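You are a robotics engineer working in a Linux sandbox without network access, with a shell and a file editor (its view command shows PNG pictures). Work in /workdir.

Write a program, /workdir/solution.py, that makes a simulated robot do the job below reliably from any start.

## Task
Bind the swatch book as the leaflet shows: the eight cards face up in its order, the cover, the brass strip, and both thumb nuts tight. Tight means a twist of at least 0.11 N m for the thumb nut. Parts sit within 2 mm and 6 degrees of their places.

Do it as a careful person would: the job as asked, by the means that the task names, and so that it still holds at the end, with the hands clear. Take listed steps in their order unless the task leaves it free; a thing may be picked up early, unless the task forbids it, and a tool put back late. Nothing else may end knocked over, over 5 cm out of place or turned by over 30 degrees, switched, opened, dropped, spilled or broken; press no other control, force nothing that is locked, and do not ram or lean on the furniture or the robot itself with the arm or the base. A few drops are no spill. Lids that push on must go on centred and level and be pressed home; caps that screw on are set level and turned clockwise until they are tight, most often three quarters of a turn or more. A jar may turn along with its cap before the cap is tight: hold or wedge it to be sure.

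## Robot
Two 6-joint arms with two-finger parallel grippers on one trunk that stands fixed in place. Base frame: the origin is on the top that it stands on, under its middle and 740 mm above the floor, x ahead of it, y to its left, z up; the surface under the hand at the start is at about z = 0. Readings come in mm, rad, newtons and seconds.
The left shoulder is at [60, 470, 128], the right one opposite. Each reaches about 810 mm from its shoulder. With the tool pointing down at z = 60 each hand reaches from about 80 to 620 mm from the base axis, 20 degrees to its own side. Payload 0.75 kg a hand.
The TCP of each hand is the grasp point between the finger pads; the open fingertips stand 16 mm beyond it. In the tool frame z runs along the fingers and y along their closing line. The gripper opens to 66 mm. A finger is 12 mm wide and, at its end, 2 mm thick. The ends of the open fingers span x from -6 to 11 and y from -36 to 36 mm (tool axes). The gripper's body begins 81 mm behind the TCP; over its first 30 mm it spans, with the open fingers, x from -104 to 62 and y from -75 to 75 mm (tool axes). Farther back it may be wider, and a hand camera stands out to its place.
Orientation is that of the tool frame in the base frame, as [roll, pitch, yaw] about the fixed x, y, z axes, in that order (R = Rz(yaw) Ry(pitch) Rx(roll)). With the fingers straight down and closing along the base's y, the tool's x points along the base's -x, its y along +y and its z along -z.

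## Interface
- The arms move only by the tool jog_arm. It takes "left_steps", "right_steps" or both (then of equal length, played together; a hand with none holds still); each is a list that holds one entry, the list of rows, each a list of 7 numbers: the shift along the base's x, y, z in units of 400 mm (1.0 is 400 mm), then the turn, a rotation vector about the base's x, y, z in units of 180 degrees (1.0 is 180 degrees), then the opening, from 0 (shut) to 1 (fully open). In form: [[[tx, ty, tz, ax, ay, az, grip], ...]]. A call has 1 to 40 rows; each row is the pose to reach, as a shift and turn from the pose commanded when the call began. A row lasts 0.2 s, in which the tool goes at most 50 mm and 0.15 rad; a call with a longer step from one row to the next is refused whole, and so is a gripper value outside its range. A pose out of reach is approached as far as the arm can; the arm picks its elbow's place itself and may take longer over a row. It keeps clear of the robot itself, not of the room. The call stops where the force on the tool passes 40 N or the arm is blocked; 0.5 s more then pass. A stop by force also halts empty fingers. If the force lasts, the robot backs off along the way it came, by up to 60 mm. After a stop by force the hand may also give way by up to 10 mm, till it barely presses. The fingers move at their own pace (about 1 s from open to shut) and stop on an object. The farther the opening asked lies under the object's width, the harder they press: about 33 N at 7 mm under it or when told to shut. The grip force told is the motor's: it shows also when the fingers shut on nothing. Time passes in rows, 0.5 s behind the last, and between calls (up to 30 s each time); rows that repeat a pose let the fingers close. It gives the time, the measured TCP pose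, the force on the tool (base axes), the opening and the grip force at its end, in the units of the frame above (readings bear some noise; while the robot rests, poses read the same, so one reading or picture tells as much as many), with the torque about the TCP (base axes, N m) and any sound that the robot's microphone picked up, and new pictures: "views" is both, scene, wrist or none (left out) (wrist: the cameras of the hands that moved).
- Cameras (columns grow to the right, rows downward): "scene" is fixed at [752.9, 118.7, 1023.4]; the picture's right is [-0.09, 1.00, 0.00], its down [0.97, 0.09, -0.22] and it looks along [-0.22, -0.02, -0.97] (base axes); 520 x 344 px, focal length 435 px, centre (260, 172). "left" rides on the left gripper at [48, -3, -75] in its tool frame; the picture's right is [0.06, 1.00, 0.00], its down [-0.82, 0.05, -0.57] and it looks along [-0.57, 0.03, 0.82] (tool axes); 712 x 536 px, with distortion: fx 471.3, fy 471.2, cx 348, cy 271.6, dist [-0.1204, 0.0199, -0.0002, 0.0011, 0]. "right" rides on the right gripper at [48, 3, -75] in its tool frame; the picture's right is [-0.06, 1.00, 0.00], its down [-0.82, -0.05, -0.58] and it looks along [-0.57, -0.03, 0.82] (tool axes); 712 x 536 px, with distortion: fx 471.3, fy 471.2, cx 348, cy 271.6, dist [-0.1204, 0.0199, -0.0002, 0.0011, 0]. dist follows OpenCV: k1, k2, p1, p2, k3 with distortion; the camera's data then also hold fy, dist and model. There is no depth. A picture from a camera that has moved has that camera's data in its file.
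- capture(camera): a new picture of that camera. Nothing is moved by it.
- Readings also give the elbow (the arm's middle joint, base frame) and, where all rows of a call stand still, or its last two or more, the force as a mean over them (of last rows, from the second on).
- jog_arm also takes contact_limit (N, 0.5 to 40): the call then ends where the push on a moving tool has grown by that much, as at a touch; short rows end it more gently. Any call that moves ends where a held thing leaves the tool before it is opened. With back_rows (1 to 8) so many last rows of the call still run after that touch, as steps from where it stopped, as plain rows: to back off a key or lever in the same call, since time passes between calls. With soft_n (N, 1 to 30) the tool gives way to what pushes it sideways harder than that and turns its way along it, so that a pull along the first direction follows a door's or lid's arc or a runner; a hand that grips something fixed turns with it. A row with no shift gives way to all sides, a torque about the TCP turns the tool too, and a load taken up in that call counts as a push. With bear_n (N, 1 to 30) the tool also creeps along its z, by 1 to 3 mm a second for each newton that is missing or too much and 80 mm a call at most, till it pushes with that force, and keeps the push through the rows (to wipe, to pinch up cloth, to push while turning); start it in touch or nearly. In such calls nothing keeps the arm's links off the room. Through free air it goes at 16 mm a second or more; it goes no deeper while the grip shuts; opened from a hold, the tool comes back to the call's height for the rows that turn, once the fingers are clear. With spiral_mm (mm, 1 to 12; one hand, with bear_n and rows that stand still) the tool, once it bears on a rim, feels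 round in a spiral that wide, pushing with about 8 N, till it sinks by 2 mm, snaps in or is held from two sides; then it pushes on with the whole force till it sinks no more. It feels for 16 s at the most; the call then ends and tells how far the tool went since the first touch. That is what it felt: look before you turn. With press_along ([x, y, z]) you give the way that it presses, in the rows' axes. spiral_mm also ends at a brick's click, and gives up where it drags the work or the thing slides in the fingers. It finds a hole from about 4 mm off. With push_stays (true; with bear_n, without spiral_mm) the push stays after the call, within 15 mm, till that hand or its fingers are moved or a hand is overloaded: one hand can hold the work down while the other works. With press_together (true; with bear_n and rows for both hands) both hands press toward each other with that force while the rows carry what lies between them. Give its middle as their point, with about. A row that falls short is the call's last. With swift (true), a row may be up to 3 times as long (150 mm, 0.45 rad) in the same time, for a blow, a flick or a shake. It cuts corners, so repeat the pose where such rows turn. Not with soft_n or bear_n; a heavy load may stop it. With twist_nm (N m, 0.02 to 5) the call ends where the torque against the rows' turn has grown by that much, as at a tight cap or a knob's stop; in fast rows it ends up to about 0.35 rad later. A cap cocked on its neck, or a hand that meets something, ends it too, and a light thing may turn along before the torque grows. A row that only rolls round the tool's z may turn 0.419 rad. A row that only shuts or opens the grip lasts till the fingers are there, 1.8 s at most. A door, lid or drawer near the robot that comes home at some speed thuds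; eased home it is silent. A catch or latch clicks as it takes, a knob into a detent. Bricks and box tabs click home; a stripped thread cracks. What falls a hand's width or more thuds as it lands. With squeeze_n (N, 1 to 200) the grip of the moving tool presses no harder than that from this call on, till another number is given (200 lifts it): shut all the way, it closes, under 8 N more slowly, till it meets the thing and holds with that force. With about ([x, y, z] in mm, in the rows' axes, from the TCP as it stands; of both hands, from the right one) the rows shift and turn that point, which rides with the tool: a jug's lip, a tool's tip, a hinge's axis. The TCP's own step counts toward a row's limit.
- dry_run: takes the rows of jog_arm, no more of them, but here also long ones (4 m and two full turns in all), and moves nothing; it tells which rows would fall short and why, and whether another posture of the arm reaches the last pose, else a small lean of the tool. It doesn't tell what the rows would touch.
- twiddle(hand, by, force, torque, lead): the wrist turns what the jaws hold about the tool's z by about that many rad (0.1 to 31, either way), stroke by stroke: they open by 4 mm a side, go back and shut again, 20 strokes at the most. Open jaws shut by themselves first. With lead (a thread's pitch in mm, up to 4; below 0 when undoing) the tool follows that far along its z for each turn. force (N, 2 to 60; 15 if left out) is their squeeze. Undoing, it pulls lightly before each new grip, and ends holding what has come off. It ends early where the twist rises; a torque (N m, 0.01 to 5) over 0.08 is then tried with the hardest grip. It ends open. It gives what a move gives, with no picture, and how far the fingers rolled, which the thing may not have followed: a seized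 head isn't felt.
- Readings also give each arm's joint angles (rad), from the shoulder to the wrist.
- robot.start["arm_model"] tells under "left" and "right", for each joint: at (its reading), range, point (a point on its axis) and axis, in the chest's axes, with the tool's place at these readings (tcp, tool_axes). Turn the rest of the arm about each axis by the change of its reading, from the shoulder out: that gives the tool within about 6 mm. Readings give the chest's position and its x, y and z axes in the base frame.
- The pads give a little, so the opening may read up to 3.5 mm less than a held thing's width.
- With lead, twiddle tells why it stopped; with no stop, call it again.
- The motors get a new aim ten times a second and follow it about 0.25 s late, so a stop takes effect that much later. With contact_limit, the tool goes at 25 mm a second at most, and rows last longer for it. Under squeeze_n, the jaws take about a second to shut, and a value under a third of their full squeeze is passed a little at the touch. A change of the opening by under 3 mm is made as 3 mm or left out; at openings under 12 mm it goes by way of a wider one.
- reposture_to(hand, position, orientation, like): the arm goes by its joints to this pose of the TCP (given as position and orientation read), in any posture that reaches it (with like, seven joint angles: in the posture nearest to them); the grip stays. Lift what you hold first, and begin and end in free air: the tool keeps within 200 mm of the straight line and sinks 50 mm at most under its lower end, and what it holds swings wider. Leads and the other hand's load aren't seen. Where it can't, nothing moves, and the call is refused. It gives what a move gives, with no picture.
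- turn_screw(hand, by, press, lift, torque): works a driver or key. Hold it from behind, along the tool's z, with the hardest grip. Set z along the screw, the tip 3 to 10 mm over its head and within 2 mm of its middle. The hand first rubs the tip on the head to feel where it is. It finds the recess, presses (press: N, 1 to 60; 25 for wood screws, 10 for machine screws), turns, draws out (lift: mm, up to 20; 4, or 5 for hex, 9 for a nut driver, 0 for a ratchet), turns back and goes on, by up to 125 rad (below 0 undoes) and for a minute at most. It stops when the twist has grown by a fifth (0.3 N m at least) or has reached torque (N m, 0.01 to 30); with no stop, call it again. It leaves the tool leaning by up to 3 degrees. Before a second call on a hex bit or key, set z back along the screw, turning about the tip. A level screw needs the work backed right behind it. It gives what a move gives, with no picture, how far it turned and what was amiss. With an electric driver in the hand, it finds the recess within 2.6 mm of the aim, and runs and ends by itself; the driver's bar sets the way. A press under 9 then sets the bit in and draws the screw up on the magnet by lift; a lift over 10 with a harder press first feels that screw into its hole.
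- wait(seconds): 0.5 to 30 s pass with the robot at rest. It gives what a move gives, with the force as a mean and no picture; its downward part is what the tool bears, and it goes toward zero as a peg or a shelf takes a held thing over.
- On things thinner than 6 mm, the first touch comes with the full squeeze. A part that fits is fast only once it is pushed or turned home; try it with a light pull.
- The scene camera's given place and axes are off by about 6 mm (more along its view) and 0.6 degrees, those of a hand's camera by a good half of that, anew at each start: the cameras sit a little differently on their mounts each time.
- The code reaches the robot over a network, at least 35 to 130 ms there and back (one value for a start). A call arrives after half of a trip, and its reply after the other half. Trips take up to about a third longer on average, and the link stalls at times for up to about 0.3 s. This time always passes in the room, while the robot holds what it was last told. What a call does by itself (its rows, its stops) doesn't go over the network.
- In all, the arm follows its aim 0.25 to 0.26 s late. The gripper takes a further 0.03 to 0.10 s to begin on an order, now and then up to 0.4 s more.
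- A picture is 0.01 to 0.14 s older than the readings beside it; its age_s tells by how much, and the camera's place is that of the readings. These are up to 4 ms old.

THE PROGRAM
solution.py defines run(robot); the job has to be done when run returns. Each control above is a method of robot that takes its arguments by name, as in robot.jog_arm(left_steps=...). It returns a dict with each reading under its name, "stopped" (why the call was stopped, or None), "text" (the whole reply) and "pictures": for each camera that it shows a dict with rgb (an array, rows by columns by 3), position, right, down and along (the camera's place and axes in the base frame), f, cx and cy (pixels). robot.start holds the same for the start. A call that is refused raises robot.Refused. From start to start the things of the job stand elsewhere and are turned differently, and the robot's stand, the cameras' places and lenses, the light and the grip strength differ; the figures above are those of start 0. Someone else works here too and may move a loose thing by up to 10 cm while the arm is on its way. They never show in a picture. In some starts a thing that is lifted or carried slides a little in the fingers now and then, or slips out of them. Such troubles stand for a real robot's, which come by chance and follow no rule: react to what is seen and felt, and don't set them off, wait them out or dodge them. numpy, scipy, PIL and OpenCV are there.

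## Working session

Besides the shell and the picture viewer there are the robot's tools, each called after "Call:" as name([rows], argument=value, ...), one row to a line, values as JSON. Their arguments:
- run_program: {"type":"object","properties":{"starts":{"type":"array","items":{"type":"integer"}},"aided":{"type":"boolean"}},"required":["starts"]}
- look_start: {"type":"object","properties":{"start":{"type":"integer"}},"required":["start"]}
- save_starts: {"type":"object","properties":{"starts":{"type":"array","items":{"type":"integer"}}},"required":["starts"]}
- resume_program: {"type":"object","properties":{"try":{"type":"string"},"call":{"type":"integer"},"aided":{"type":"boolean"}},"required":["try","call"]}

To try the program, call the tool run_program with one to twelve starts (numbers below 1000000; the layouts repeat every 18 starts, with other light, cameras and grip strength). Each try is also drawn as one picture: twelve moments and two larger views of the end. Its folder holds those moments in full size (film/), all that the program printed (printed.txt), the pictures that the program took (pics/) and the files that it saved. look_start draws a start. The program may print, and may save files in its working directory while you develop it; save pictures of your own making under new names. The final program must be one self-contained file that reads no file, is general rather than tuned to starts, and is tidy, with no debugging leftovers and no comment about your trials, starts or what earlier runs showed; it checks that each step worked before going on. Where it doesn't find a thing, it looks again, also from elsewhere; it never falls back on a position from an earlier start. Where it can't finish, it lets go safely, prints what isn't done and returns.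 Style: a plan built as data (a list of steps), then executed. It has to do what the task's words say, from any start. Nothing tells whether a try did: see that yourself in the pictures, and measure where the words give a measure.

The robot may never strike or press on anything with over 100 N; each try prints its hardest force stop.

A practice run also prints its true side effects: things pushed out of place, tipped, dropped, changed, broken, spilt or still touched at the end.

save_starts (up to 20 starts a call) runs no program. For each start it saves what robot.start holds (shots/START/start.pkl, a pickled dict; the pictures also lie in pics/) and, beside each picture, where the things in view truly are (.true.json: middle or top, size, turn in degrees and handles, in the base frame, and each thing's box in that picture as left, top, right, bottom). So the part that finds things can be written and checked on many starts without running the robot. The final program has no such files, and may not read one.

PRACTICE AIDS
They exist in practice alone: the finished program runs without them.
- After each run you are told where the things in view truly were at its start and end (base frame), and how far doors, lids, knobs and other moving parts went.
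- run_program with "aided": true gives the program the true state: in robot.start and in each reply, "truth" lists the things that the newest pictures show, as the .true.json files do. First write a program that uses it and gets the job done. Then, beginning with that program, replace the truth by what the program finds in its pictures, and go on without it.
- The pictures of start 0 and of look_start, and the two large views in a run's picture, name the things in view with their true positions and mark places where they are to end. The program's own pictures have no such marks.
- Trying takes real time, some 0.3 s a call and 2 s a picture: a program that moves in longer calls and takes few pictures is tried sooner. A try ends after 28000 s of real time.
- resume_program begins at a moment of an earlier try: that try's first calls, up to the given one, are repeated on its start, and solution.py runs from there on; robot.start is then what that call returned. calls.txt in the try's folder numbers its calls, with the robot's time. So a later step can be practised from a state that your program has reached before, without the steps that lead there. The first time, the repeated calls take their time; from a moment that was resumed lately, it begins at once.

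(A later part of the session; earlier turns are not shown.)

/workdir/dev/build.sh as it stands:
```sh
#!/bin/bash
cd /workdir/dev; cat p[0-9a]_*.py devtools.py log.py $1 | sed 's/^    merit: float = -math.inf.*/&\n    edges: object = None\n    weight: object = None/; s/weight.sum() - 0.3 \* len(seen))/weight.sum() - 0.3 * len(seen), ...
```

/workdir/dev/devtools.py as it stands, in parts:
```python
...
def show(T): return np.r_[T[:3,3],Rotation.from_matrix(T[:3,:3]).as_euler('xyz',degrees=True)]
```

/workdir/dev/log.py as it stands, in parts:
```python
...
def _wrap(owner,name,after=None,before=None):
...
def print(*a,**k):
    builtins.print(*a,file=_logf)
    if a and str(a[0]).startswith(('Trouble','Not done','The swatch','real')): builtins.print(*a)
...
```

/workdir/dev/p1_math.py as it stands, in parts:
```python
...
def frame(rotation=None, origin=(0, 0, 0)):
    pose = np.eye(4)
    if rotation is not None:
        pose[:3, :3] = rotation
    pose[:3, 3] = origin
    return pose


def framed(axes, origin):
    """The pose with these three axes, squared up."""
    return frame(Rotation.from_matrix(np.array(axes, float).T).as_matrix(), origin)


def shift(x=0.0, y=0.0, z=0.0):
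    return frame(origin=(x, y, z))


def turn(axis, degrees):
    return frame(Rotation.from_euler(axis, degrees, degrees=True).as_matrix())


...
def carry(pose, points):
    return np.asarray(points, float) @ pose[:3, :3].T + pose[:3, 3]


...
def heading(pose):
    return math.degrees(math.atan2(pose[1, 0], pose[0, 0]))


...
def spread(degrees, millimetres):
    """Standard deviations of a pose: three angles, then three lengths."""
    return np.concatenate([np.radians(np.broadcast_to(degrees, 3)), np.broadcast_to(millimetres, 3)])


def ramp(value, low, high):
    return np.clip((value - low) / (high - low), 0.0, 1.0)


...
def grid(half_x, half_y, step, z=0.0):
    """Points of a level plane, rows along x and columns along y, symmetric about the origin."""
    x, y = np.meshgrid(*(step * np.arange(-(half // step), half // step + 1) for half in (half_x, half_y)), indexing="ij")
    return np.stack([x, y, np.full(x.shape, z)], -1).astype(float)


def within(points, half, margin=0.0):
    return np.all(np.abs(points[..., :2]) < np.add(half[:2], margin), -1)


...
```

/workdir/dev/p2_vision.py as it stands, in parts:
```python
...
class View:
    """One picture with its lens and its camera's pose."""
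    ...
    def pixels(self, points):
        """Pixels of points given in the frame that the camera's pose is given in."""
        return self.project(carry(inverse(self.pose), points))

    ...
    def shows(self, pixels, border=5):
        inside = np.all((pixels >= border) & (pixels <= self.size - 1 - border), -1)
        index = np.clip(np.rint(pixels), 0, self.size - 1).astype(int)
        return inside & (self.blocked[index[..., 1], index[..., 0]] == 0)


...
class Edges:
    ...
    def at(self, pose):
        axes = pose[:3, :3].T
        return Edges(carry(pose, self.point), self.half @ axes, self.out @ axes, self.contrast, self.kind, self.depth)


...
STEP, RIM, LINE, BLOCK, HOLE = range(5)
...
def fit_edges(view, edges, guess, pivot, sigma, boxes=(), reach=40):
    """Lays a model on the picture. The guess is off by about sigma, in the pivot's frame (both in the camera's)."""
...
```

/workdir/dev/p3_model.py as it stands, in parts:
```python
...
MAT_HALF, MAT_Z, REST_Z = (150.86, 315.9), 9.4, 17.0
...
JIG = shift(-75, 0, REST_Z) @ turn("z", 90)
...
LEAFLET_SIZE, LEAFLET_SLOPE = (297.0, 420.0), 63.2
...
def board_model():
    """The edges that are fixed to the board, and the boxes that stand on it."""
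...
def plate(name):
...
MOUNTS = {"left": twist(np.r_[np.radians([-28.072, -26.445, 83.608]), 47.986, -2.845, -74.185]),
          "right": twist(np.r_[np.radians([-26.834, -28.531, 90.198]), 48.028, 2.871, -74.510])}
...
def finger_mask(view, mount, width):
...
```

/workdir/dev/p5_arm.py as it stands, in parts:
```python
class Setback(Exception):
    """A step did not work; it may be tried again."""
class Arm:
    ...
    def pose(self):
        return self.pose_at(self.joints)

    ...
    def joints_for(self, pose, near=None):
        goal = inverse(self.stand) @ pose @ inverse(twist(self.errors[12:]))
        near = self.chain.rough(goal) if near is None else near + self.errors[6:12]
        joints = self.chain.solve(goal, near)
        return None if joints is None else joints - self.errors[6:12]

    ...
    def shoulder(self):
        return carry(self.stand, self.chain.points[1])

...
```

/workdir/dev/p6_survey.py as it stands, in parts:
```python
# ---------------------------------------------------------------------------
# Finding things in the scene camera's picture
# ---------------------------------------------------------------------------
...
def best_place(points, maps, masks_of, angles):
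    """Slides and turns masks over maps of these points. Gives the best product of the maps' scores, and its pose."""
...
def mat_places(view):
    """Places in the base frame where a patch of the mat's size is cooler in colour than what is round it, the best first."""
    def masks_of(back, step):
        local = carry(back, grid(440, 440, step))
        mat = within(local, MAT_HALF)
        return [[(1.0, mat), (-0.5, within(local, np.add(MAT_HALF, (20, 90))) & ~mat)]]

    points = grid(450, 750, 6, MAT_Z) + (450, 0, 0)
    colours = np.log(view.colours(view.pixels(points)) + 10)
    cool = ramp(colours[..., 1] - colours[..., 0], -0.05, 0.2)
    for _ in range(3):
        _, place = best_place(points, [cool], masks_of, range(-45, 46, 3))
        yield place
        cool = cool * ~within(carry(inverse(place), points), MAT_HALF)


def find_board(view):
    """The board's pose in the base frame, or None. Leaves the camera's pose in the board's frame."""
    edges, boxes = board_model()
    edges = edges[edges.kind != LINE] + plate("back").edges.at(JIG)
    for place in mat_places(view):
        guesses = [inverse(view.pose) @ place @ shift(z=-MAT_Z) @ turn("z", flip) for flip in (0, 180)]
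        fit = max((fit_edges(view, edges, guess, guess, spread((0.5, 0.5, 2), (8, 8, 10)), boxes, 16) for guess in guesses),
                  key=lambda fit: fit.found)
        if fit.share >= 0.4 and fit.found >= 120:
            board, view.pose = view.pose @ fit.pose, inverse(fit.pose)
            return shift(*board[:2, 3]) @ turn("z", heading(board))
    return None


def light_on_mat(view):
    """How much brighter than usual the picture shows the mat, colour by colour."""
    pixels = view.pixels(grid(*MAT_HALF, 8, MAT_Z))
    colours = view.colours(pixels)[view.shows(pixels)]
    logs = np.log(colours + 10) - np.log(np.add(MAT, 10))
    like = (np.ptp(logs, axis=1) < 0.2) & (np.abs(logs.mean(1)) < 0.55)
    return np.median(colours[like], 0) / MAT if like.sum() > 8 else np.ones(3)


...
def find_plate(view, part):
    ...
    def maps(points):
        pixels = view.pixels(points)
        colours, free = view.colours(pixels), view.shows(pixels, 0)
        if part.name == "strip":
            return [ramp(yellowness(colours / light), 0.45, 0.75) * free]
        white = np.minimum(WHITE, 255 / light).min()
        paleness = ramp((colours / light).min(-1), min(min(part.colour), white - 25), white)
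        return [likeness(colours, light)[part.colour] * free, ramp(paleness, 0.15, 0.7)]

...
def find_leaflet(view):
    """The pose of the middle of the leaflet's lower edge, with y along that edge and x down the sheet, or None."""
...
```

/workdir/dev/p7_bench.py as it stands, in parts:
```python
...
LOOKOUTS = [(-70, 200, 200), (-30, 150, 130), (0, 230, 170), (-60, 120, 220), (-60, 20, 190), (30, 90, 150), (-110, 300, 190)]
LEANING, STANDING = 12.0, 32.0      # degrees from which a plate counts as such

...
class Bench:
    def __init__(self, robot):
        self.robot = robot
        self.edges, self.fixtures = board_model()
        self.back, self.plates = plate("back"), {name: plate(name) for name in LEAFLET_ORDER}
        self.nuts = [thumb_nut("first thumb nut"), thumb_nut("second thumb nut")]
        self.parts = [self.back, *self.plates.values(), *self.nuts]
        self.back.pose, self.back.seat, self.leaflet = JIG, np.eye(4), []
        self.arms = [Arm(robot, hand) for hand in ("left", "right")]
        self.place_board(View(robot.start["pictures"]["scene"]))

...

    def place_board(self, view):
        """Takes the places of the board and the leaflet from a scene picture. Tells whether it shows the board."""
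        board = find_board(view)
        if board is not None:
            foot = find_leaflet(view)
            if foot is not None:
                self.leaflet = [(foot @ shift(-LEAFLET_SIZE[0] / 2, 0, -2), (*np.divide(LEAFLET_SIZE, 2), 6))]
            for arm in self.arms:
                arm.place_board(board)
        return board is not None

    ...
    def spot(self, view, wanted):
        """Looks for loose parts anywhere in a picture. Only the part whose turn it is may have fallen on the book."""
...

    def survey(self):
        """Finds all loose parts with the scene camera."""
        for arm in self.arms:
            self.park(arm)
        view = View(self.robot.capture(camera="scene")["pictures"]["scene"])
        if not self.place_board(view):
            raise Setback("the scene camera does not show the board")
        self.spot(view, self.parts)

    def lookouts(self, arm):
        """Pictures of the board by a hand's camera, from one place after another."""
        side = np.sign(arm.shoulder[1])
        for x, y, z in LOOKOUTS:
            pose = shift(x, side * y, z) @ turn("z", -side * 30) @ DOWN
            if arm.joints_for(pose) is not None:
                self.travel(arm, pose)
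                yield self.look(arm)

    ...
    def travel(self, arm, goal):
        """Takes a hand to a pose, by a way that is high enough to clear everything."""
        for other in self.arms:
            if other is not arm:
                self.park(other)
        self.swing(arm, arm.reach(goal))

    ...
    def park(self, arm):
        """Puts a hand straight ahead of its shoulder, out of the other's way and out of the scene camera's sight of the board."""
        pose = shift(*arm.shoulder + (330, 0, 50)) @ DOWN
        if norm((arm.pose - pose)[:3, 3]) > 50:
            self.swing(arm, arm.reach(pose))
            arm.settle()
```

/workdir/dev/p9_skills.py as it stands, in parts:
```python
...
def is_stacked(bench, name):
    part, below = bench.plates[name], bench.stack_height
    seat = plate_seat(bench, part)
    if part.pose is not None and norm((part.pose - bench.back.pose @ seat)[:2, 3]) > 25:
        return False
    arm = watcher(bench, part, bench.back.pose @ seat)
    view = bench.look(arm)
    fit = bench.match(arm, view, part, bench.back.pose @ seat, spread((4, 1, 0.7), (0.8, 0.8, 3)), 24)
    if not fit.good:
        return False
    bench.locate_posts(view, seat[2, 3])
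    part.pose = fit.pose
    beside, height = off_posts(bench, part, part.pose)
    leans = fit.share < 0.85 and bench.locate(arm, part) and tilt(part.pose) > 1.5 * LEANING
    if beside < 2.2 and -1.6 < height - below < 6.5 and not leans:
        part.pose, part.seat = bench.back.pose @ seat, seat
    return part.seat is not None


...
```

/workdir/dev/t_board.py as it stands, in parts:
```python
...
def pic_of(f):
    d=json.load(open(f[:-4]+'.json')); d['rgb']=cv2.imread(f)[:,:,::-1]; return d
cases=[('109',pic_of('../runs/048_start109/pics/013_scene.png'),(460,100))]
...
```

View /tmp/m.png

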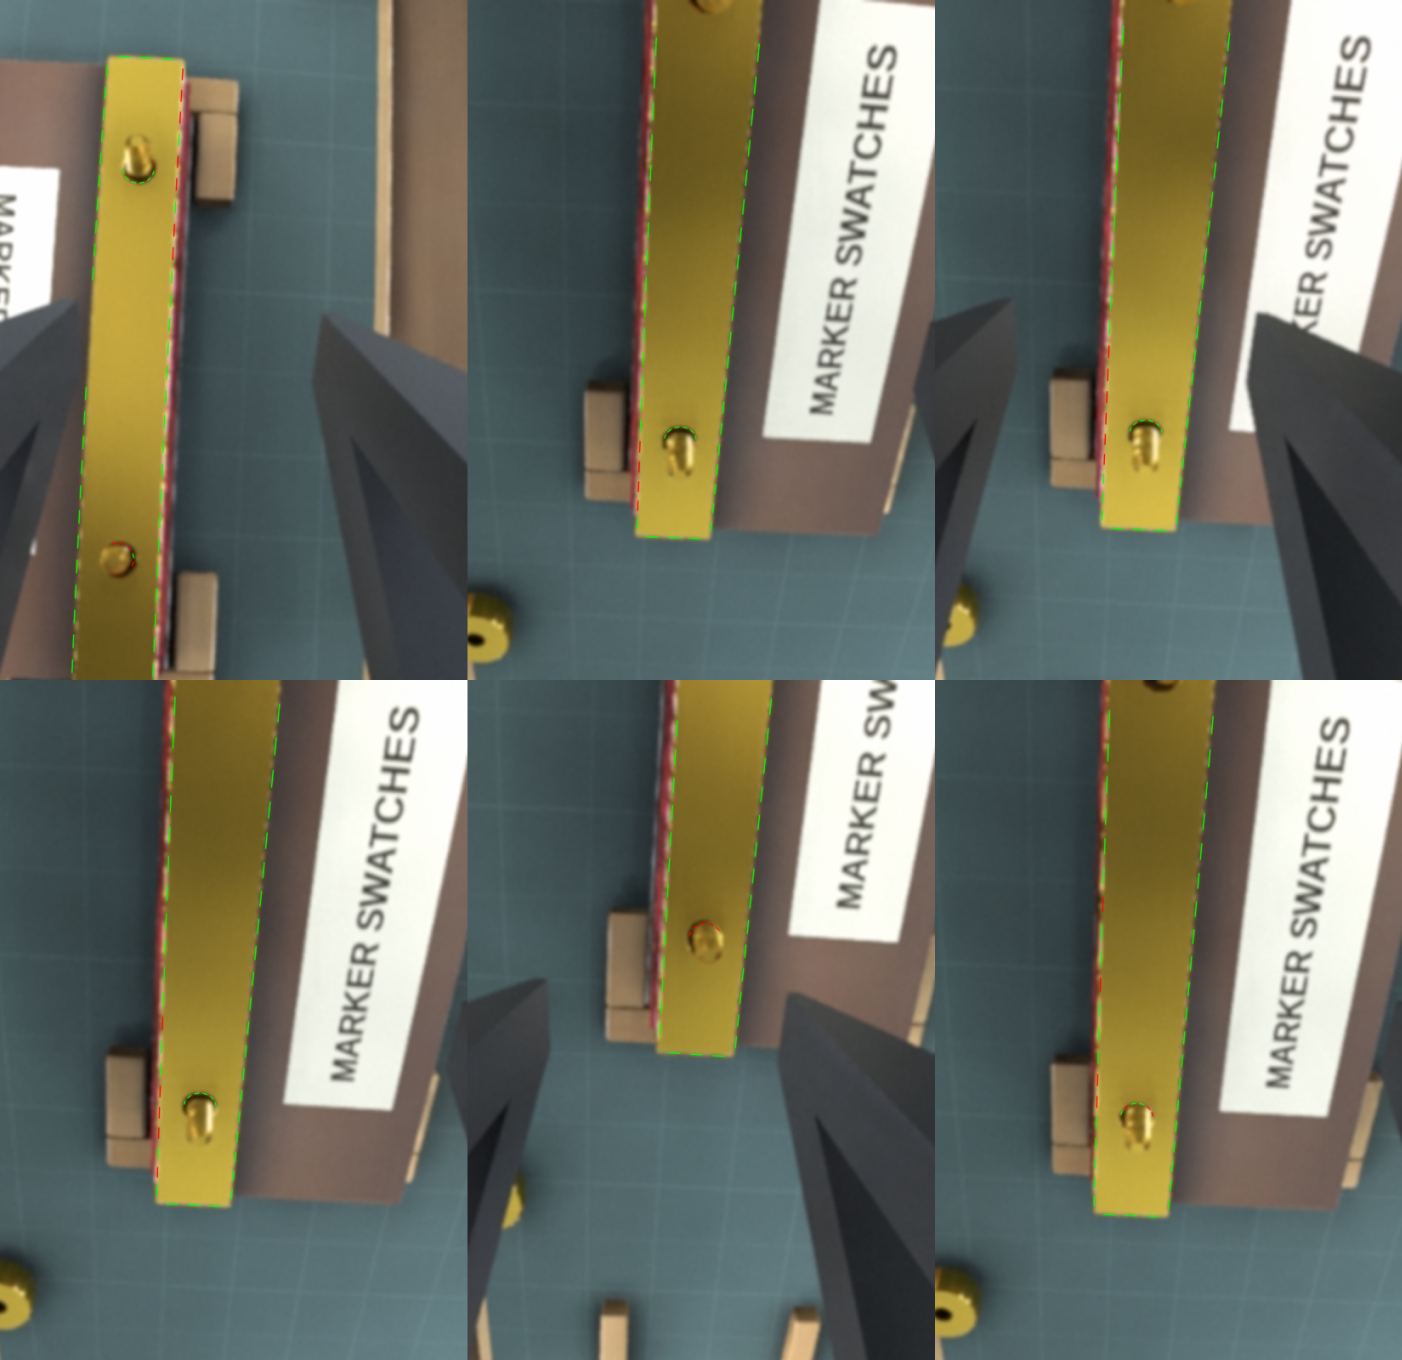

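```bash
cd /workdir/dev; python - <<'EOF'
s=open('p9_skills.py').read()
s=s.replace("""    if beside < 2.2 and -1.6 < height - below < 6.5 and not leans:
""","""    lowest = -6.5 if name == "strip" else -1.6      # so narrow a thing tells little of its distance
    if beside < 2.2 and lowest < height - below < 6.5 and not leans:
""")
open('p9_skills.py','w').write(s)
EOF
sed -n 1,76p p5_arm.py; cat > t_hb.py <<'EOF'
from t_board import *
edges, boxes = board_model(); edges = edges + plate("back").edges.at(JIG); edges=edges[edges.kind!=LINE]
def masks_of(back, step):
    local = carry(back, grid(440, 440, step))
    mat = within(local, MAT_HALF)
    return [[(1.0, mat), (-0.5, within(local, np.add(MAT_HALF, (20, 90))) & ~mat)]]
for tag,p,c in cases[1:19]:
  for hand in ('left','right'):
    view=View(pic_of(f'../shots/{tag}/pics/000_{hand}.png')); view.blocked=finger_mask(view,MOUNTS[hand],66)
    points = grid(450, 750, 6, MAT_Z) + (450, 0, 0); px=view.pixels(points)
    colours = np.log(view.colours(px) + 10)
    cool = np.where(view.shows(px,0),ramp(colours[..., 1] - colours[..., 0], -0.05, 0.2),0.4)
    s, place = best_place(points, [cool], masks_of, range(-45, 46, 3))
    guesses = [inverse(view.pose) @ place @ shift(z=-MAT_Z) @ turn("z", flip) for flip in (0, 180)]
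    fits=[fit_edges(view, edges, g, np.eye(4), spread(3, 15), boxes, 100) for g in guesses]; f=max(fits,key=lambda f:f.found)
    print(tag,hand,view.pose[:3,3].round(),(place[:2,3]-c).round(),round(heading(place)),f.found,round(f.share,2),(show(view.pose@f.pose)-(*c,0,0,0,0)).round())
EOF
python t_hb.py
```

```text
class Setback(Exception):
    """A step did not work; it may be tried again."""


class Arm:
    """One arm in the board's frame. It learns from its camera by how much its readings are off."""

    # Doubts about where the arm stands, about the zeros of its joints, and about where its fingers sit.
    PRIOR = np.concatenate([spread(1.0, 10), np.radians([2, 3, 3, 4, 4, 4]), spread(0.5, 1.0)])
    SLACK = np.array([4.5, 11.0, 6.0, 3.0, 2.0, 3.0]) * 1e-3

    def __init__(self, robot, hand):
        start = robot.start
        self.robot, self.hand, self.board = robot, hand, np.eye(4)
        chest = framed(start["chest axes"], start["chest position"])
        self.chain = Chain(start["arm_model"][hand], chest)
        self.errors, self.covariance, self.sightings = np.zeros(18), np.diag(self.PRIOR ** 2), []
        self.opening, self.lag = FULL_OPENING, np.zeros(6)
        self.held, self.grip = None, None       # a part, and its pose in the hand
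        self.note(start)
        self.aim = self.chain.forward(self.joints)      # the commanded pose; the hand hangs somewhat under it
        fingers = fit_edges(View(start["pictures"][hand]), finger_edges(self.width), inverse(MOUNTS[hand]), np.eye(4),
                            spread(0.35, 4), reach=60)
        self.mount = inverse(fingers.pose)

    def note(self, reply):
        spin = Rotation.from_euler("xyz", reply[f"{self.hand}_orientation"]).as_matrix()
        coarse = np.array(reply[f"{self.hand}_joint angles"], float)[JOINTS]
        fine = self.chain.solve(frame(spin, reply[f"{self.hand}_position"]), coarse)
        self.joints = fine if fine is not None and norm(fine - coarse) < 0.03 else coarse
        self.width = float(reply[f"{self.hand}_width"])
        return reply

    # Where the hand truly is

    def place_board(self, board):
        moved = inverse(board) @ self.board
        if norm(untwist(moved) / spread(0.4, 1.5)) > 1:
            self.board = board
            self.sightings = [(joints, moved @ seen, noise) for joints, seen, noise in self.sightings]

    @property
    def stand(self):
        shoulder = shift(*self.chain.points[1])
        return inverse(self.board) @ shoulder @ twist(self.errors[:6]) @ inverse(shoulder)

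    @property
    def pose(self):
        return self.pose_at(self.joints)

    def pose_at(self, joints):
        return self.stand @ self.chain.forward(joints + self.errors[6:12]) @ twist(self.errors[12:])

    def joints_for(self, pose, near=None):
        goal = inverse(self.stand) @ pose @ inverse(twist(self.errors[12:]))
        near = self.chain.rough(goal) if near is None else near + self.errors[6:12]
        joints = self.chain.solve(goal, near)
        return None if joints is None else joints - self.errors[6:12]

    @property
    def shoulder(self):
        return carry(self.stand, self.chain.points[1])

    def stretch(self, poses):
        """The share of its full length that the arm needs for these poses."""
        wrists = poses[..., :3, :3] @ self.chain.wrist + poses[..., :3, 3]
        return np.linalg.norm(wrists - self.shoulder, axis=-1) / self.chain.length

    def link_balls(self, joints):
        """Balls that cover the arm. The upper arm runs to a corner behind the elbow."""
        _, axes, points = self.chain.links(joints + self.errors[6:12])
        corner = points[2] + 0.2 * np.cross(points[2] - points[1], axes[1])
        links = [np.linspace((*points[1], 20), (*corner, 20), 16), np.linspace((*points[2], 45), (*points[4], 45), 9)]
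        return balls_at(self.stand, np.vstack(links))
0 left [231. 216. 397.] [-16. -40.] -3 187.0 0.64 [ -5.  23. -15.   4.   1.  -1.]
0 right [240.   2. 290.] [ 8. -4.] 0 129.0 0.59 [ 4. -2.  2. -1. -1. -0.]
1 left [296. 296. 331.] [  8. -70.] 0 66.0 0.34 [  49.   -4.  -17.   -1.   -6. -174.]
1 right [298. -60. 291.] [8. 8.] 0 83.0 0.54 [-7. 12.  6. -0. -2.  3.]
2 left [340. 274. 292.] [  2. -50.] -3 72.0 0.5 [  6.  11. -11.   3.  -1.  -0.]
2 right [234. -54. 342.] [ 2. -2.] 3 164.0 0.65 [ 5.  3. -6. -1. -1.  3.]
3 left [257. 179. 356.] [ 14. -68.] 0 94.0 0.45 [   9.  -50.    9.    0.    1. -180.]
3 right [303. -34. 290.] [-16.  -2.] 3 150.0 0.68 [-4. -4. -7. -1.  2.  1.]
4 left [231. 216. 367.] [  2. -34.] -6 165.0 0.63 [ 6. 16.  1.  3. -1. -1.]
4 right [239. -32. 312.] [8. 8.] 0 133.0 0.63 [-2. 12. 13.  1. -2.  2.]
5 left [278. 260. 322.] [-28. -80.] -6 91.0 0.54 [-25. -17.  -2.   4.   1.  -6.]
5 right [302. -38. 290.] [ 290. -506.] 0 29.0 0.29 [ 272. -543.    2.    5.   -5. -179.]
6 left [226. 223. 404.] [  8. -52.] 0 107.0 0.46 [ 11. -31.  -7.  -2.   0. 180.]
6 right [302. -41. 290.] [ 308. -232.] -3 57.0 0.2 [ 270. -314.  -68.   -4.    5.   -7.]
7 left [324. 335. 362.] [-10. -10.] 0 63.0 0.51 [-16. -10.   6.  -1.   1.  -1.]
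7 right [239.  -5. 290.] [8. 8.] -3 121.0 0.59 [ 2. 11.  8.  2. -1. -1.]
8 left [254. 288. 392.] [ 20. -46.] 0 151.0 0.66 [20. 12.  4.  1. -1.  3.]
8 right [298. -62. 291.] [ 170. -124.] -45 32.0 0.1 [ 169. -135.  -22.   -4.   -2.  -44.]
9 left [221. 229. 404.] [  8. -58.] 0 174.0 0.66 [ 3.  6.  2.  1. -1. -0.]
9 right [297. -68. 290.] [ -4. -16.] 0 82.0 0.52 [  5. -11.  -8.  -2.   0.  -1.]
10 left [286. 251. 354.] [ -4. -76.] 0 139.0 0.64 [ -7. -10.   6.  -2.   0.  -0.]
10 right [240. -11. 290.] [  2. -22.] -3 136.0 0.62 [  3. -15.  -5.  -2.   1.  -2.]
11 left [328. 371. 318.] [290. 338.] 0 42.0 0.14 [264. 347. -37.   2.   3.  -0.]
11 right [239. -17. 290.] [-10. -10.] -3 141.0 0.62 [  0. -13. -12.  -0.   2.  -2.]
12 left [223. 226. 407.] [ 20. -58.] 0 162.0 0.63 [18. -2.  9. -1. -2.  3.]
12 right [239. -13. 328.] [-16.  -4.] -3 156.0 0.64 [-11.  -1. -10.   1.   2.   1.]
13 left [293. 290. 370.] [-46. -82.] -3 96.0 0.53 [-26. -19.  -6.  -0.   4.  -2.]
13 right [239. -13. 290.] [-4. -4.] -9 125.0 0.6 [ 1. -6. -2.  3.  2. -5.]
14 left [235. 211. 396.] [ 14. -40.] 3 116.0 0.46 [  15.  -19.   -9.   -2.    0. -177.]
14 right [304. -31. 290.] [-4. -4.] -6 100.0 0.52 [ 4. -8. -4.  1.  2. -4.]
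15 left [365. 291. 292.] [ -4. 338.] 0 40.0 0.28 [   9.  341.  -26.    0.    0. -179.]
15 right [304. -26. 290.] [ 290. -172.] 0 69.0 0.25 [ 286. -214.   -0.   -1.   -2.  178.]
16 left [259. 174. 330.] [  2. -44.] -3 165.0 0.67 [  8.  17. -11.   4.  -1.  -3.]
16 right [296. -72. 290.] [ 8. -2.] 0 134.0 0.66 [ 1.  6.  1. -0. -2.  2.]
17 left [296. 338. 323.] [-16. -46.] -3 87.0 0.54 [  7.  16. -16.   3.   1.   2.]
17 right [240. -16. 290.] [-22.  -4.] 6 144.0 0.65 [-12.  -2.  -6.  -2.   2.   4.]
```

```bash
cd /workdir/dev; python - <<'EOF'
s=open('p6_survey.py').read()
s=s.replace('''    colours = np.log(view.colours(view.pixels(points)) + 10)
    cool = ramp(colours[..., 1] - colours[..., 0], -0.05, 0.2)
''','''    pixels = view.pixels(points)
    colours = np.log(view.colours(pixels) + 10)
    cool = np.where(view.shows(pixels, 0), ramp(colours[..., 1] - colours[..., 0], -0.05, 0.2), 0.4)
''')
a=s.index('def find_board(view):'); b=s.index('def light_on_mat')
s=s[:a]+'''def find_board(view, by_hand):
    """The board's pose in the base frame, or None. Leaves the camera's pose in the board's frame."""
    edges, boxes = board_model()
    edges = edges[edges.kind != LINE] + plate("back").edges.at(JIG)
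    sigma, reach, least = (spread(3, 15), 100, 0.55) if by_hand else (spread((0.5, 0.5, 2), (8, 8, 10)), 16, 0.4)
    for place in mat_places(view):
        guesses = [inverse(view.pose) @ place @ shift(z=-MAT_Z) @ turn("z", flip) for flip in (0, 180)]
        fit = max((fit_edges(view, edges, guess, np.eye(4) if by_hand else guess, sigma, boxes, reach) for guess in guesses),
                  key=lambda fit: fit.found)
        if fit.share >= least and fit.found >= 120:
            board, view.pose = view.pose @ fit.pose, inverse(fit.pose)
            return shift(*board[:2, 3]) @ turn("z", heading(board))
    return None


'''+s[b:]
s=s.replace("# Finding things in the scene camera's picture","# Finding things anywhere in a picture")
open('p6_survey.py','w').write(s)

s=open('p7_bench.py').read()
s=s.replace('''LEANING, STANDING''','''OVERVIEWS = [(380, 150, 520), (340, 60, 520), (420, 240, 500)]      # of a hand's camera, in the base frame
LEANING, STANDING''',1)
s=s.replace('''        self.back.pose, self.back.seat, self.leaflet = JIG, np.eye(4), []
''','''        self.back.pose, self.back.seat, self.leaflet, self.placed = JIG, np.eye(4), [], False
''')
s=s.replace('''    def place_board(self, view):
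        """Takes the places of the board and the leaflet from a scene picture. Tells whether it shows the board."""
        board = find_board(view)
        if board is not None:
            foot = find_leaflet(view)
''','''    def place_board(self, view, by_hand=False):
        """Takes the places of the board and the leaflet from a picture. Tells whether it shows the board."""
        board = find_board(view, by_hand)
        if board is not None:
            self.placed, foot = True, find_leaflet(view)
''')
a=s.index('    def survey(self):'); b=s.index('    def lookouts(')
s=s[:a]+'''    def overviews(self):
        """Pictures straight down from high up, by the hands' cameras, for as long as the board's place is not known."""
        for (x, y, z), arm in itertools.product(OVERVIEWS, self.arms):
            pose = framed([(0, 1, 0), (1, 0, 0), (0, 0, -1)], (x, y * np.sign(arm.shoulder[1]), z)) @ inverse(arm.mount)
            if arm.joints_for(pose) is not None:
                self.travel(arm, pose)
                yield arm.view()

    def survey(self):
        """Finds the board and all loose parts with the scene camera; failing that, at least the board with the hands."""
        for arm in self.arms:
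            self.park(arm)
        view = View(self.robot.capture(camera="scene")["pictures"]["scene"])
        if self.place_board(view):
            self.spot(view, self.parts)
        elif not self.placed and not any(self.place_board(view, by_hand=True) for view in self.overviews()):
            raise Setback("no camera shows the board")

'''+s[b:]
open('p7_bench.py','w').write(s)
EOF
cat log.py; sed -n 122,253p p5_arm.py
```

```text
_n=[0]; _ctx={'im':None,'tag':''}
def _flush():
    if _ctx['im'] is not None: cv2.imwrite(f"o{_n[0]:03d}.jpg",_ctx['im'],[1,80]); _ctx['im']=None
_fit=fit_edges
def fit_edges(view,edges,guess,pivot,sigma,boxes=(),reach=40):
    f=_fit(view,edges,guess,pivot,sigma,boxes,reach)
    if _ctx.get('view') is not view: _flush(); _n[0]+=1; _ctx['view']=view
    who=sys._getframe(1); w=who.f_code.co_name
    if w=='match':
        w+=' '+who.f_locals['part'].name[:6]; up=who.f_back
        if up.f_code.co_name=='locate' and len(up.f_locals['fits'])>0: return f
    _ctx['im']=draw(view,f,_ctx['im'])
    d=deg(untwist(inverse(pivot)@f.pose@inverse(guess)@pivot))
    if w not in ('<genexpr>','__init__'): print(f"  o{_n[0]} {w} r{reach} {f.found:.0f} {f.share:.2f} d",d)
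    return f
import sys
def _wrap(owner,name,after=None,before=None):
    g=globals() if owner is None else None
    f=g[name] if g else getattr(owner,name)
    def w(*a,**k):
        if before: before(*a,**k)
        r=f(*a,**k)
        if after: after(r,*a,**k)
        return r
    if g: g[name]=w
    else: setattr(owner,name,w)
class Rec:
    def __init__(s,r): s.r=r; s.calls=0; s.caps=0; s.start=r.start; s.Refused=r.Refused; s.clock=0; s.truth=None
    def __getattr__(s,k):
        def f(**kw):
            s.calls+=1; s.caps+=k=='capture'; r=getattr(s.r,k)(**kw); s.clock=r.get('clock',s.clock); s.truth=r.get('truth',s.truth)
            if r.get('stopped'): print('  STOP',k,r['stopped'])
            if k=='twiddle' or 'sound' in r or 'heard' in r.get('text',''): print('  TEXT',k,[l for l in r['text'].split('\n') if not l.startswith(('left_','right_','chest','clock','truth'))])
            return r
        return f
def _c(a): return f'[{a.robot.calls} {a.robot.clock:.0f}s]'
_wrap(Arm,'come_down',lambda r,a,g,w: print(_c(a),'come_down',a.hand,deg(gap(a.pose,g))))
_wrap(Arm,'sink',lambda r,a,g,**k: print(_c(a),'sink',a.hand,deg(gap(a.pose,g))))
_wrap(Arm,'set_opening',lambda r,a,o,**k: o==0 and print(_c(a),'grip',a.width,r[a.hand+'_grip_force']))
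_wrap(None,'off_posts',lambda r,b,p,T: sys._getframe(2).f_code.co_name in ('stroke','tighten','measure_nut') or print('     off_posts %.2f h %.1f'%r,show(inverse(b.back.pose)@T)))
_wrap(None,'next_leg',lambda l,b,p,s: print(f"== {p.name} NO LEG",show(p.pose)) if l is None else print(f"== {p.name} {'SRPD'[l.kind]} {l.arm.hand} c{l.cost:.1f} lean{math.degrees(math.asin(l.grasp[2,0])):.0f} off{carry(l.grasp,[2.6,0,12])[0]:.0f} from",show(p.pose),'' if l.kind==0 else f'via {show(l.to)}'))
_wrap(Bench,'locate_posts',lambda r,b,v,h: print('     back',show(b.back.pose)))
_wrap(Bench,'survey',lambda r,b: print('survey',[(p.name[:6],None if p.pose is None else show(p.pose)[[0,1,5]].round().tolist()) for p in b.parts if p.seat is None]))

def checkpoint(b,tag):
    _flush(); nm=lambda p: p and p.name
    st={'arms':[{k:v for k,v in vars(a).items() if k not in ('robot','chain','held')}|{'held':nm(a.held),'chain':vars(a.chain)} for a in b.arms],'parts':[(p.pose,p.seat,p.tight) for p in b.parts],'leaflet':b.leaflet}
    pickle.dump(st,open(f'cp{b.robot.calls}.pkl','wb')); print(f'CHECKPOINT {b.robot.calls} {b.robot.clock:.0f}s',tag)
def restore(robot,path):
    st=pickle.load(open(path,'rb')); b=Bench.__new__(Bench); b.robot=robot; robot.calls=int(path.split('cp')[-1][:-4])
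    b.edges,b.fixtures=board_model(); b.back,b.plates=plate('back'),{n:plate(n) for n in LEAFLET_ORDER}; b.nuts=[thumb_nut('first thumb nut'),thumb_nut('second thumb nut')]
    b.parts=[b.back,*b.plates.values(),*b.nuts]; b.leaflet=st['leaflet']; b.arms=[]
    for p,(P,S,*t) in zip(b.parts,st['parts']): p.pose,p.seat,p.tight=P,S,bool(t and t[0])
    b.back.seat=np.eye(4)
    if not isinstance(b.leaflet,list): b.leaflet=[(b.leaflet@shift(-LEAFLET_SIZE[0]/2,0,-2),(*np.divide(LEAFLET_SIZE,2),6))]
    for d in st['arms']:
        a=Arm.__new__(Arm); a.__dict__.update(d); a.robot=robot; a.chain=Chain.__new__(Chain); a.chain.__dict__.update(d['chain'])
        a.held=next((p for p in b.parts if p.name==d['held']),None); b.arms.append(a)
        if 'aim' not in d: a.aim=a.chain.forward(a.joints)
    return b
_looks=[]
def _keep(v,b,a):
    _looks.append({'n':_n[0],'cap':a.robot.caps,'hand':a.hand,'pose':v.pose,'tool':a.pose,'width':a.width,'mount':a.mount,'held':a.held and a.held.name,'grip':a.grip,'parts':{p.name:(p.pose,p.seat) for p in b.parts},'who':[sys._getframe(i).f_code.co_name for i in (2,3)]})
    pickle.dump(_looks,open('looks.pkl','wb'))
_wrap(Bench,'look',_keep)

_wrap(Arm,'roll',lambda r,a,an,c,*x,**k: r and print(_c(a),'roll %.2f'%an,r,a.width,show(a.pose)[:3]))
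_wrap(None,'roll_freely',before=lambda a,an,c: an==1.2 and print('     miss',deg(c/.85)[[0,1,3,4,5]]))
_wrap(None,'centre_on',lambda r,a,g: print(_c(a),'centre',deg(gap(a.pose,g))[[0,1,3,4,5]]))
_wrap(None,'measure_nut',lambda r,b,a,n,y: print(_c(a),'measure beside %.2f h %.2f'%r,show(n.pose)[:3]))
_carry_out=carry_out
def carry_out(b,step):
    checkpoint(b,step.what+' t%.0f'%(time.time()-_t0)); return _carry_out(b,step)
_wrap(None,'stand_clear',before=lambda b: checkpoint(b,'before recover'))
def _loc(r,b,a,p):
    t=''
    if b.robot.truth and (not r or toppled(p.pose)>3):
        t=[(np.round(carry(inverse(a.board),x['centre'])).tolist(),x['yaw'],x['tilt']) for x in b.robot.truth if ('nut' if p.is_nut else p.name) in x['name']]
    if not r or t: print('  LOCATE',p.name,r,show(p.pose),'top %.0f'%toppled(p.pose),t)
    if r and _ctx['im'] is not None:
        v=_ctx['view']; e=nut_outline((inverse(p.pose)@v.pose)[:3,3]) if p.is_nut else p.edges
        for q in v.pixels(carry(p.pose,e.point)): cv2.circle(_ctx['im'],tuple(int(np.clip(x,-999,9999)) for x in q.round()),1,(255,0,255),-1)
_wrap(Bench,'locate',_loc)
_wrap(None,'poke',lambda r,b,p,l: print(_c(l.arm),'poked',show(p.pose)))
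_wrap(None,'pick',lambda r,b,a,p,g: r or print(_c(a),'PICK FAILED',p.name))
_wrap(None,'stroke',lambda r,b,a,n,y: print(_c(a),'stroke',r,'h %.2f'%(n.pose[2,3]-57.2)))
_wrap(None,'grip_nut',lambda r,b,a,n,y,deeper=0: deeper and print(_c(a),'wrench grip at',[x['yaw'] for x in b.robot.truth or [] if 'nut' in x['name'] and abs(carry(inverse(a.board),x['centre'])[1]-n.pose[1,3])<20]))
_wrap(None,'wrench',lambda r,a,l=0: print(_c(a),'wrench %.3f'%r))
_run=run; _t0=time.time()
def run(robot):
    robot=Rec(robot); _run(robot); _flush(); print('real',time.time()-_t0,'cpu',time.process_time())
def resume(robot,path,first,recovering=False):
    b=restore(Rec(robot),path)
    if recovering: stand_clear(b); b.survey()
    for step in PLAN[first:]+[FINISH]:
        if not carry_out(b,step): break
    _flush()
import builtins
_logf=open('log.txt','w',buffering=1)
def print(*a,**k):
    builtins.print(*a,file=_logf)
    if a and str(a[0]).startswith(('Trouble','Not done','The swatch','real')): builtins.print(*a)
_wrap(Bench,'slide',lambda r,b,by: print('SLID',by))
        self.aim = displaced(self.aim, steps[-1])
        return reply

    def settle(self):
        """Makes sure that the commanded pose is the one on record. For free air only."""
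        self.note(self.robot.reposture_to(hand=self.hand, position=self.aim[:3, 3].tolist(),
                                          orientation=Rotation.from_matrix(self.aim[:3, :3]).as_euler("xyz").tolist(),
                                          like=np.insert(self.joints, 2, 0.0).tolist()))

    def roll(self, angle, correction, torque=0.3, pace=0.38):
        """Turns the last joint, clockwise as the hand looks. Tells whether it met that torque and stopped.

        The shaking frees the other joints of their friction, so they follow the correction of the pose closely.
        """
        start, before = displaced(self.aim, np.kron(np.eye(2), self.stand[:3, :3].T) @ correction), self.pose
        angles = np.linspace(0, angle, 1 + math.ceil(abs(angle) / pace))
        self.lag = np.zeros(6)
        try:
            self.jog([gap(self.aim, start @ turn("z", math.degrees(angle))) for angle in angles], twist_nm=torque)
        except Setback as stop:
            if "torque" not in str(stop):
                raise
            self.jog([gap(self.aim, start @ turn("z", heading(inverse(before) @ self.pose)))])
            return True
        return False

    def follow(self, postures, pace):
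        """Moves through the postures at about pace mm a row. A joint that turns round first takes up its slack."""
        lag, last = self.lag, self.joints
        aims = [last + lag]
        for joints in postures:
            lead = np.clip(3 * (joints - last) + lag, -self.SLACK, self.SLACK) - lag
            lead = np.where(lead * (joints - last) > 0, lead, 0.0)
            if norm(lead) > 3e-3:
                aims.append(last + lag + lead)
            lag = lag + lead
            span = np.abs(joints - last) @ (600, 600, 450, 250, 250, 250)
            aims += list(np.linspace(last, joints, 1 + max(1, math.ceil(span / pace)))[1:] + lag)
            last = joints
        commanded = self.chain.solve(self.aim, aims[0])
        sag = np.zeros(6) if commanded is None else commanded - aims[0]
        poses = [self.chain.forward(aim + sag) for aim in aims]
        for first in range(0, len(poses) - 1, 16):
            self.jog([gap(poses[first], pose) for pose in poses[first + 1:first + 17]])
        self.lag = lag

    def line(self, goal, pace=6.0):
        """Moves the hand straight to a pose."""
        start, postures = self.pose, [self.joints]
        whole = gap(start, goal)
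        count = max(1, math.ceil(norm(whole[3:]) / 25), math.ceil(norm(whole[:3]) / 0.2))
        for share in np.arange(1, count + 1) / count:
            postures.append(self.reach(displaced(start, whole * share), postures[-1]))
        self.follow(postures[1:], pace)

    def reach(self, pose, near=None):
        joints = self.joints_for(pose, near)
        if joints is None:
            raise Setback(f"the {self.hand} arm cannot reach that far")
        return joints

    def above(self, joints, rise):
        """A posture with the hand that much higher, drawn in so that the arm stretches no farther."""
        pose = self.pose_at(joints)
        out = carry(pose, self.chain.wrist) - self.shoulder
        inward = out[:2] * max(0.0, rise * (out[2] + rise / 2)) / max(out[:2] @ out[:2], 400.0 ** 2)
        higher = self.joints_for(shift(*-inward, rise) @ pose, joints)
        return joints if higher is None else higher

    def carriage(self):
        """How the three big joints shift the wrist: as the readings count it, and truly."""
        ways = []
        for joints in (self.joints, self.joints + self.errors[6:12]):
            _, axes, points = self.chain.links(joints)
            ways.append(np.cross(axes[:3], points[4] - points[:3]).T)
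        return ways[0], self.stand[:3, :3] @ ways[1]

    def nudge(self, by):
        """Shifts the hand a little without turning a big joint round, which its slack would swallow. Gives the shift ordered."""
        read, true = self.carriage()
        turns = np.linalg.solve(true, by)
        turns = np.where(turns * self.lag[:3] < 0, 0.0, turns)
        step, count = np.r_[0, 0, 0, read @ turns], math.ceil(norm(by) / 1.5 + 0.01)
        self.jog([step * (row + 1) / count for row in range(count)])
        return true @ turns

    def come_down(self, goal, within):
        """Comes to a pose from above and aslant, so that each big joint arrives from one side only."""
        joints = self.reach(goal, self.joints)
        sinking = np.sign(self.reach(shift(z=-5) @ goal, joints) - joints)
        sinking[0] = 1.0 if joints[0] > self.joints[0] else -1.0
        _, axes, points = self.chain.links(joints + self.errors[6:12])
        ways = self.stand[:3, :3] @ np.cross(axes[:3], points[4] - points[:3]).T
        lead_in = -ways @ (sinking[:3] * (0.006, 0.010, 0.012))
        self.line(shift(*2.2 * lead_in) @ goal)
        self.line(shift(*lead_in) @ goal, 3.0)
        self.lag[:3] = sinking[:3] * self.SLACK[:3]
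        for _ in range(7):
            miss = goal[:3, 3] - self.pose[:3, 3]
            if norm(miss * (1, 1, 0.4)) < within or miss[2] > 1.5:
                break
            self.nudge(0.6 * miss)

    def sink(self, goal, insist=14.0):
        """Lowers the hand to a pose in short steps that correct its course. Gives by how much it is held up.

        It gives up where its command lies that far under it, or sooner if the hand is almost there.
        """
        ordered = self.pose[2, 3]
        for _ in range(20):
            miss = goal[:3, 3] - self.pose[:3, 3]
            drop = min(-miss[2], 5.0, ordered - (goal[2, 3] - 4 if miss[2] > -3 else self.pose[2, 3] - insist))
            if drop < 0.7:
                break
            ordered += self.nudge((0.6 * miss[0], 0.6 * miss[1], -drop))[2]
        return self.pose[2, 3] - goal[2, 3]

    def rise(self, by, straight=22.0):
        """Lifts the hand straight out from between things, and then on."""
        top = raised(self.pose, min(by, straight))
        if self.joints_for(top, self.joints) is not None:
            self.line(top)
            by -= straight
        if by > 0:
            self.follow([self.above(self.joints, by)], 15.0)

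    def holds(self, part):
        return 0.8 * part.size[1] - 1 < self.width < part.size[1] + 2

    def set_opening(self, opening, **options):
        self.opening = float(opening)
        return self.jog([np.zeros(6)] * 3, **options)
```

```bash
cd /workdir/dev; (python t_board2.py 0 > /tmp/b0.txt 2>&1 & python t_board2.py 1 > /tmp/b1.txt 2>&1; wait); cat /tmp/b0.txt /tmp/b1.txt | sort -k2,2n -k1,1n | awk '!/\] \[\] 2 \[[0-7], [0-7]\] leaf 1/' | cut -c1-250; cat /tmp/b0.txt /tmp/b1.txt | wc -l
sed -i "s/b.edges,b.fixtures=board_model(); /b.placed=True; b.edges,b.fixtures=board_model(); /" log.py
cat > xb.py <<'EOF'

_fb=find_board
def find_board(view,by_hand):
    r=_fb(view,by_hand) if by_hand else None
    if by_hand: print('BY HAND',None if r is None else show(r))
    return r
_wrap(Bench,'place_board',lambda r,b,v,by_hand=False: r and print('leaflet',[show(p@shift(LEAFLET_SIZE[0]/2,0,2)) for p,h in b.leaflet]))
PLAN=PLAN[:3]
EOF
./build.sh xb.py
```

```text
5058 0 [(8, [(264, 0.58), (164, 0.36)]), (617, [(35, 0.15), (14, 0.06)])] [] 2 [None, None] leaf 1
5006 2 [(6, [(272, 0.57), (175, 0.37)]), (574, [(63, 0.2), (75, 0.29)])] [] 2 [0, None] leaf 1
6 6 [(14, [(281, 0.59), (165, 0.35)]), (617, [(42, 0.22), (41, 0.28)])] [] 2 [3, None] leaf 1
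5033 11 [(15, [(251, 0.55), (149, 0.33)]), (611, [(55, 0.12), (31, 0.07)])] [('black', [104.0, 296.0, -2.0]), ('purple', [82.0, 281.0, -180.0])] 2 [2, 4] leaf 1
5034 12 [(10, [(260, 0.57), (163, 0.36)]), (617, [(49, 0.15), (48, 0.14)])] [('orange', None)] 2 [1, 152] leaf 1
79
```

Call:
run_program(starts=[5040,5042], aided=true)

```text
start 5040: the program ran to its end; ended at 24 s after 17 calls; force stops 0; side effects: none; picture: runs/052_start5040/film.png
truly, at the start (base frame, mm): black swatch card middle [380.0, -88.0, 18.0], turned 0.0 degrees; purple swatch card middle [540.0, 375.0, 18.0], turned 180.0 degrees; blue swatch card middle [380.0, -175.0, 18.0], turned 180.0 degrees; green swatch card middle [540.0, 288.0, 18.0], turned 0.0 degrees; yellow swatch card middle [540.0, -175.0, 18.0], turned 180.0 degrees; orange swatch card middle [380.0, 375.0, 18.0], turned 180.0 degrees; red swatch card middle [380.0, 288.0, 18.0], turned 0.0 degrees; pink swatch card middle [540.0, -88.0, 18.0], turned 180.0 degrees; swatch book cover middle [495.0, 100.0, 19.0], turned 90.0 degrees; brass strip middle [568.0, 100.0, 19.0], turned 90.0 degrees; thumb nut middle [315.0, -23.0, 16.0], turned -88.0 degrees; thumb nut middle [356.0, 217.0, 16.0], turned 23.0 degrees; swatch book leaflet middle [178.0, 74.0, 133.0], turned 93.0 degrees; swatch book back middle [385.0, 100.0, 32.0], turned 90.0 degrees; swatch work board middle [460.0, 100.0, 9.0], turned 90.0 degrees
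truly, at the end (base frame, mm): black swatch card middle [380.0, -88.0, 18.0], turned 0.0 degrees; purple swatch card middle [540.0, 375.0, 18.0], turned 180.0 degrees; blue swatch card middle [380.0, -175.0, 18.0], turned 180.0 degrees; green swatch card middle [540.0, 288.0, 18.0], turned 0.0 degrees; yellow swatch card middle [540.0, -175.0, 18.0], turned 180.0 degrees; orange swatch card middle [380.0, 375.0, 18.0], turned 180.0 degrees; red swatch card middle [380.0, 288.0, 18.0], turned 0.0 degrees; pink swatch card middle [540.0, -88.0, 18.0], turned 180.0 degrees; swatch book cover middle [495.0, 100.0, 19.0], turned 90.0 degrees; brass strip middle [568.0, 100.0, 19.0], turned 90.0 degrees; thumb nut middle [315.0, -23.0, 16.0], turned -88.0 degrees; thumb nut middle [356.0, 217.0, 16.0], turned 23.0 degrees; swatch book back middle [385.0, 100.0, 32.0], turned 90.0 degrees; swatch work board middle [460.0, 100.0, 9.0], turned 90.0 degrees
Trouble with 'find the kit': no camera shows the board
Trouble with 'find the kit': no camera shows the board
Trouble with 'find the kit': no camera shows the board
Trouble with 'find the kit': no camera shows the board
Trouble with 'find the kit': no camera shows the board
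Trouble with 'find the kit': no camera shows the board
Trouble with 'find the kit': no camera shows the board
Trouble with 'find the kit': no camera shows the board
Not done: find the kit; put the black on the posts; put the purple on the posts
real 11.747361660003662 cpu 0.956842938

start 5042: the program ran to its end; ended at 22 s after 16 calls; force stops 0; side effects: none; picture: runs/052_start5042/film.png
truly, at the start (base frame, mm): black swatch card middle [380.0, -138.0, 18.0], turned 0.0 degrees; purple swatch card middle [540.0, 325.0, 18.0], turned 180.0 degrees; blue swatch card middle [380.0, -225.0, 18.0], turned 180.0 degrees; green swatch card middle [540.0, 238.0, 18.0], turned 0.0 degrees; yellow swatch card middle [540.0, -225.0, 18.0], turned 180.0 degrees; orange swatch card middle [380.0, 325.0, 18.0], turned 180.0 degrees; red swatch card middle [380.0, 238.0, 18.0], turned 0.0 degrees; pink swatch card middle [540.0, -138.0, 18.0], turned 180.0 degrees; swatch book cover middle [495.0, 50.0, 19.0], turned 90.0 degrees; brass strip middle [568.0, 50.0, 19.0], turned 90.0 degrees; thumb nut middle [312.0, 105.0, 16.0], turned -103.0 degrees; thumb nut middle [369.0, 173.0, 16.0], turned 21.0 degrees; swatch book leaflet middle [171.0, 25.0, 133.0], turned 88.0 degrees; swatch book back middle [385.0, 50.0, 32.0], turned 90.0 degrees; swatch work board middle [460.0, 50.0, 9.0], turned 90.0 degrees
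truly, at the end (base frame, mm): black swatch card middle [380.0, -138.0, 18.0], turned 0.0 degrees; purple swatch card middle [540.0, 325.0, 18.0], turned 180.0 degrees; blue swatch card middle [380.0, -225.0, 18.0], turned 180.0 degrees; green swatch card middle [540.0, 238.0, 18.0], turned 0.0 degrees; yellow swatch card middle [540.0, -225.0, 18.0], turned 180.0 degrees; orange swatch card middle [380.0, 325.0, 18.0], turned 180.0 degrees; red swatch card middle [380.0, 238.0, 18.0], turned 0.0 degrees; pink swatch card middle [540.0, -138.0, 18.0], turned 180.0 degrees; swatch book cover middle [495.0, 50.0, 19.0], turned 90.0 degrees; brass strip middle [568.0, 50.0, 19.0], turned 90.0 degrees; thumb nut middle [312.0, 105.0, 16.0], turned -103.0 degrees; thumb nut middle [369.0, 173.0, 16.0], turned 21.0 degrees
Trouble with 'find the kit': no camera shows the board
Trouble with 'find the kit': no camera shows the board
Trouble with 'find the kit': no camera shows the board
Trouble with 'find the kit': no camera shows the board
Trouble with 'find the kit': no camera shows the board
Trouble with 'find the kit': no camera shows the board
Trouble with 'find the kit': no camera shows the board
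Trouble with 'find the kit': no camera shows the board
Not done: find the kit; put the black on the posts; put the purple on the posts
real 10.749768495559692 cpu 0.888406231
```

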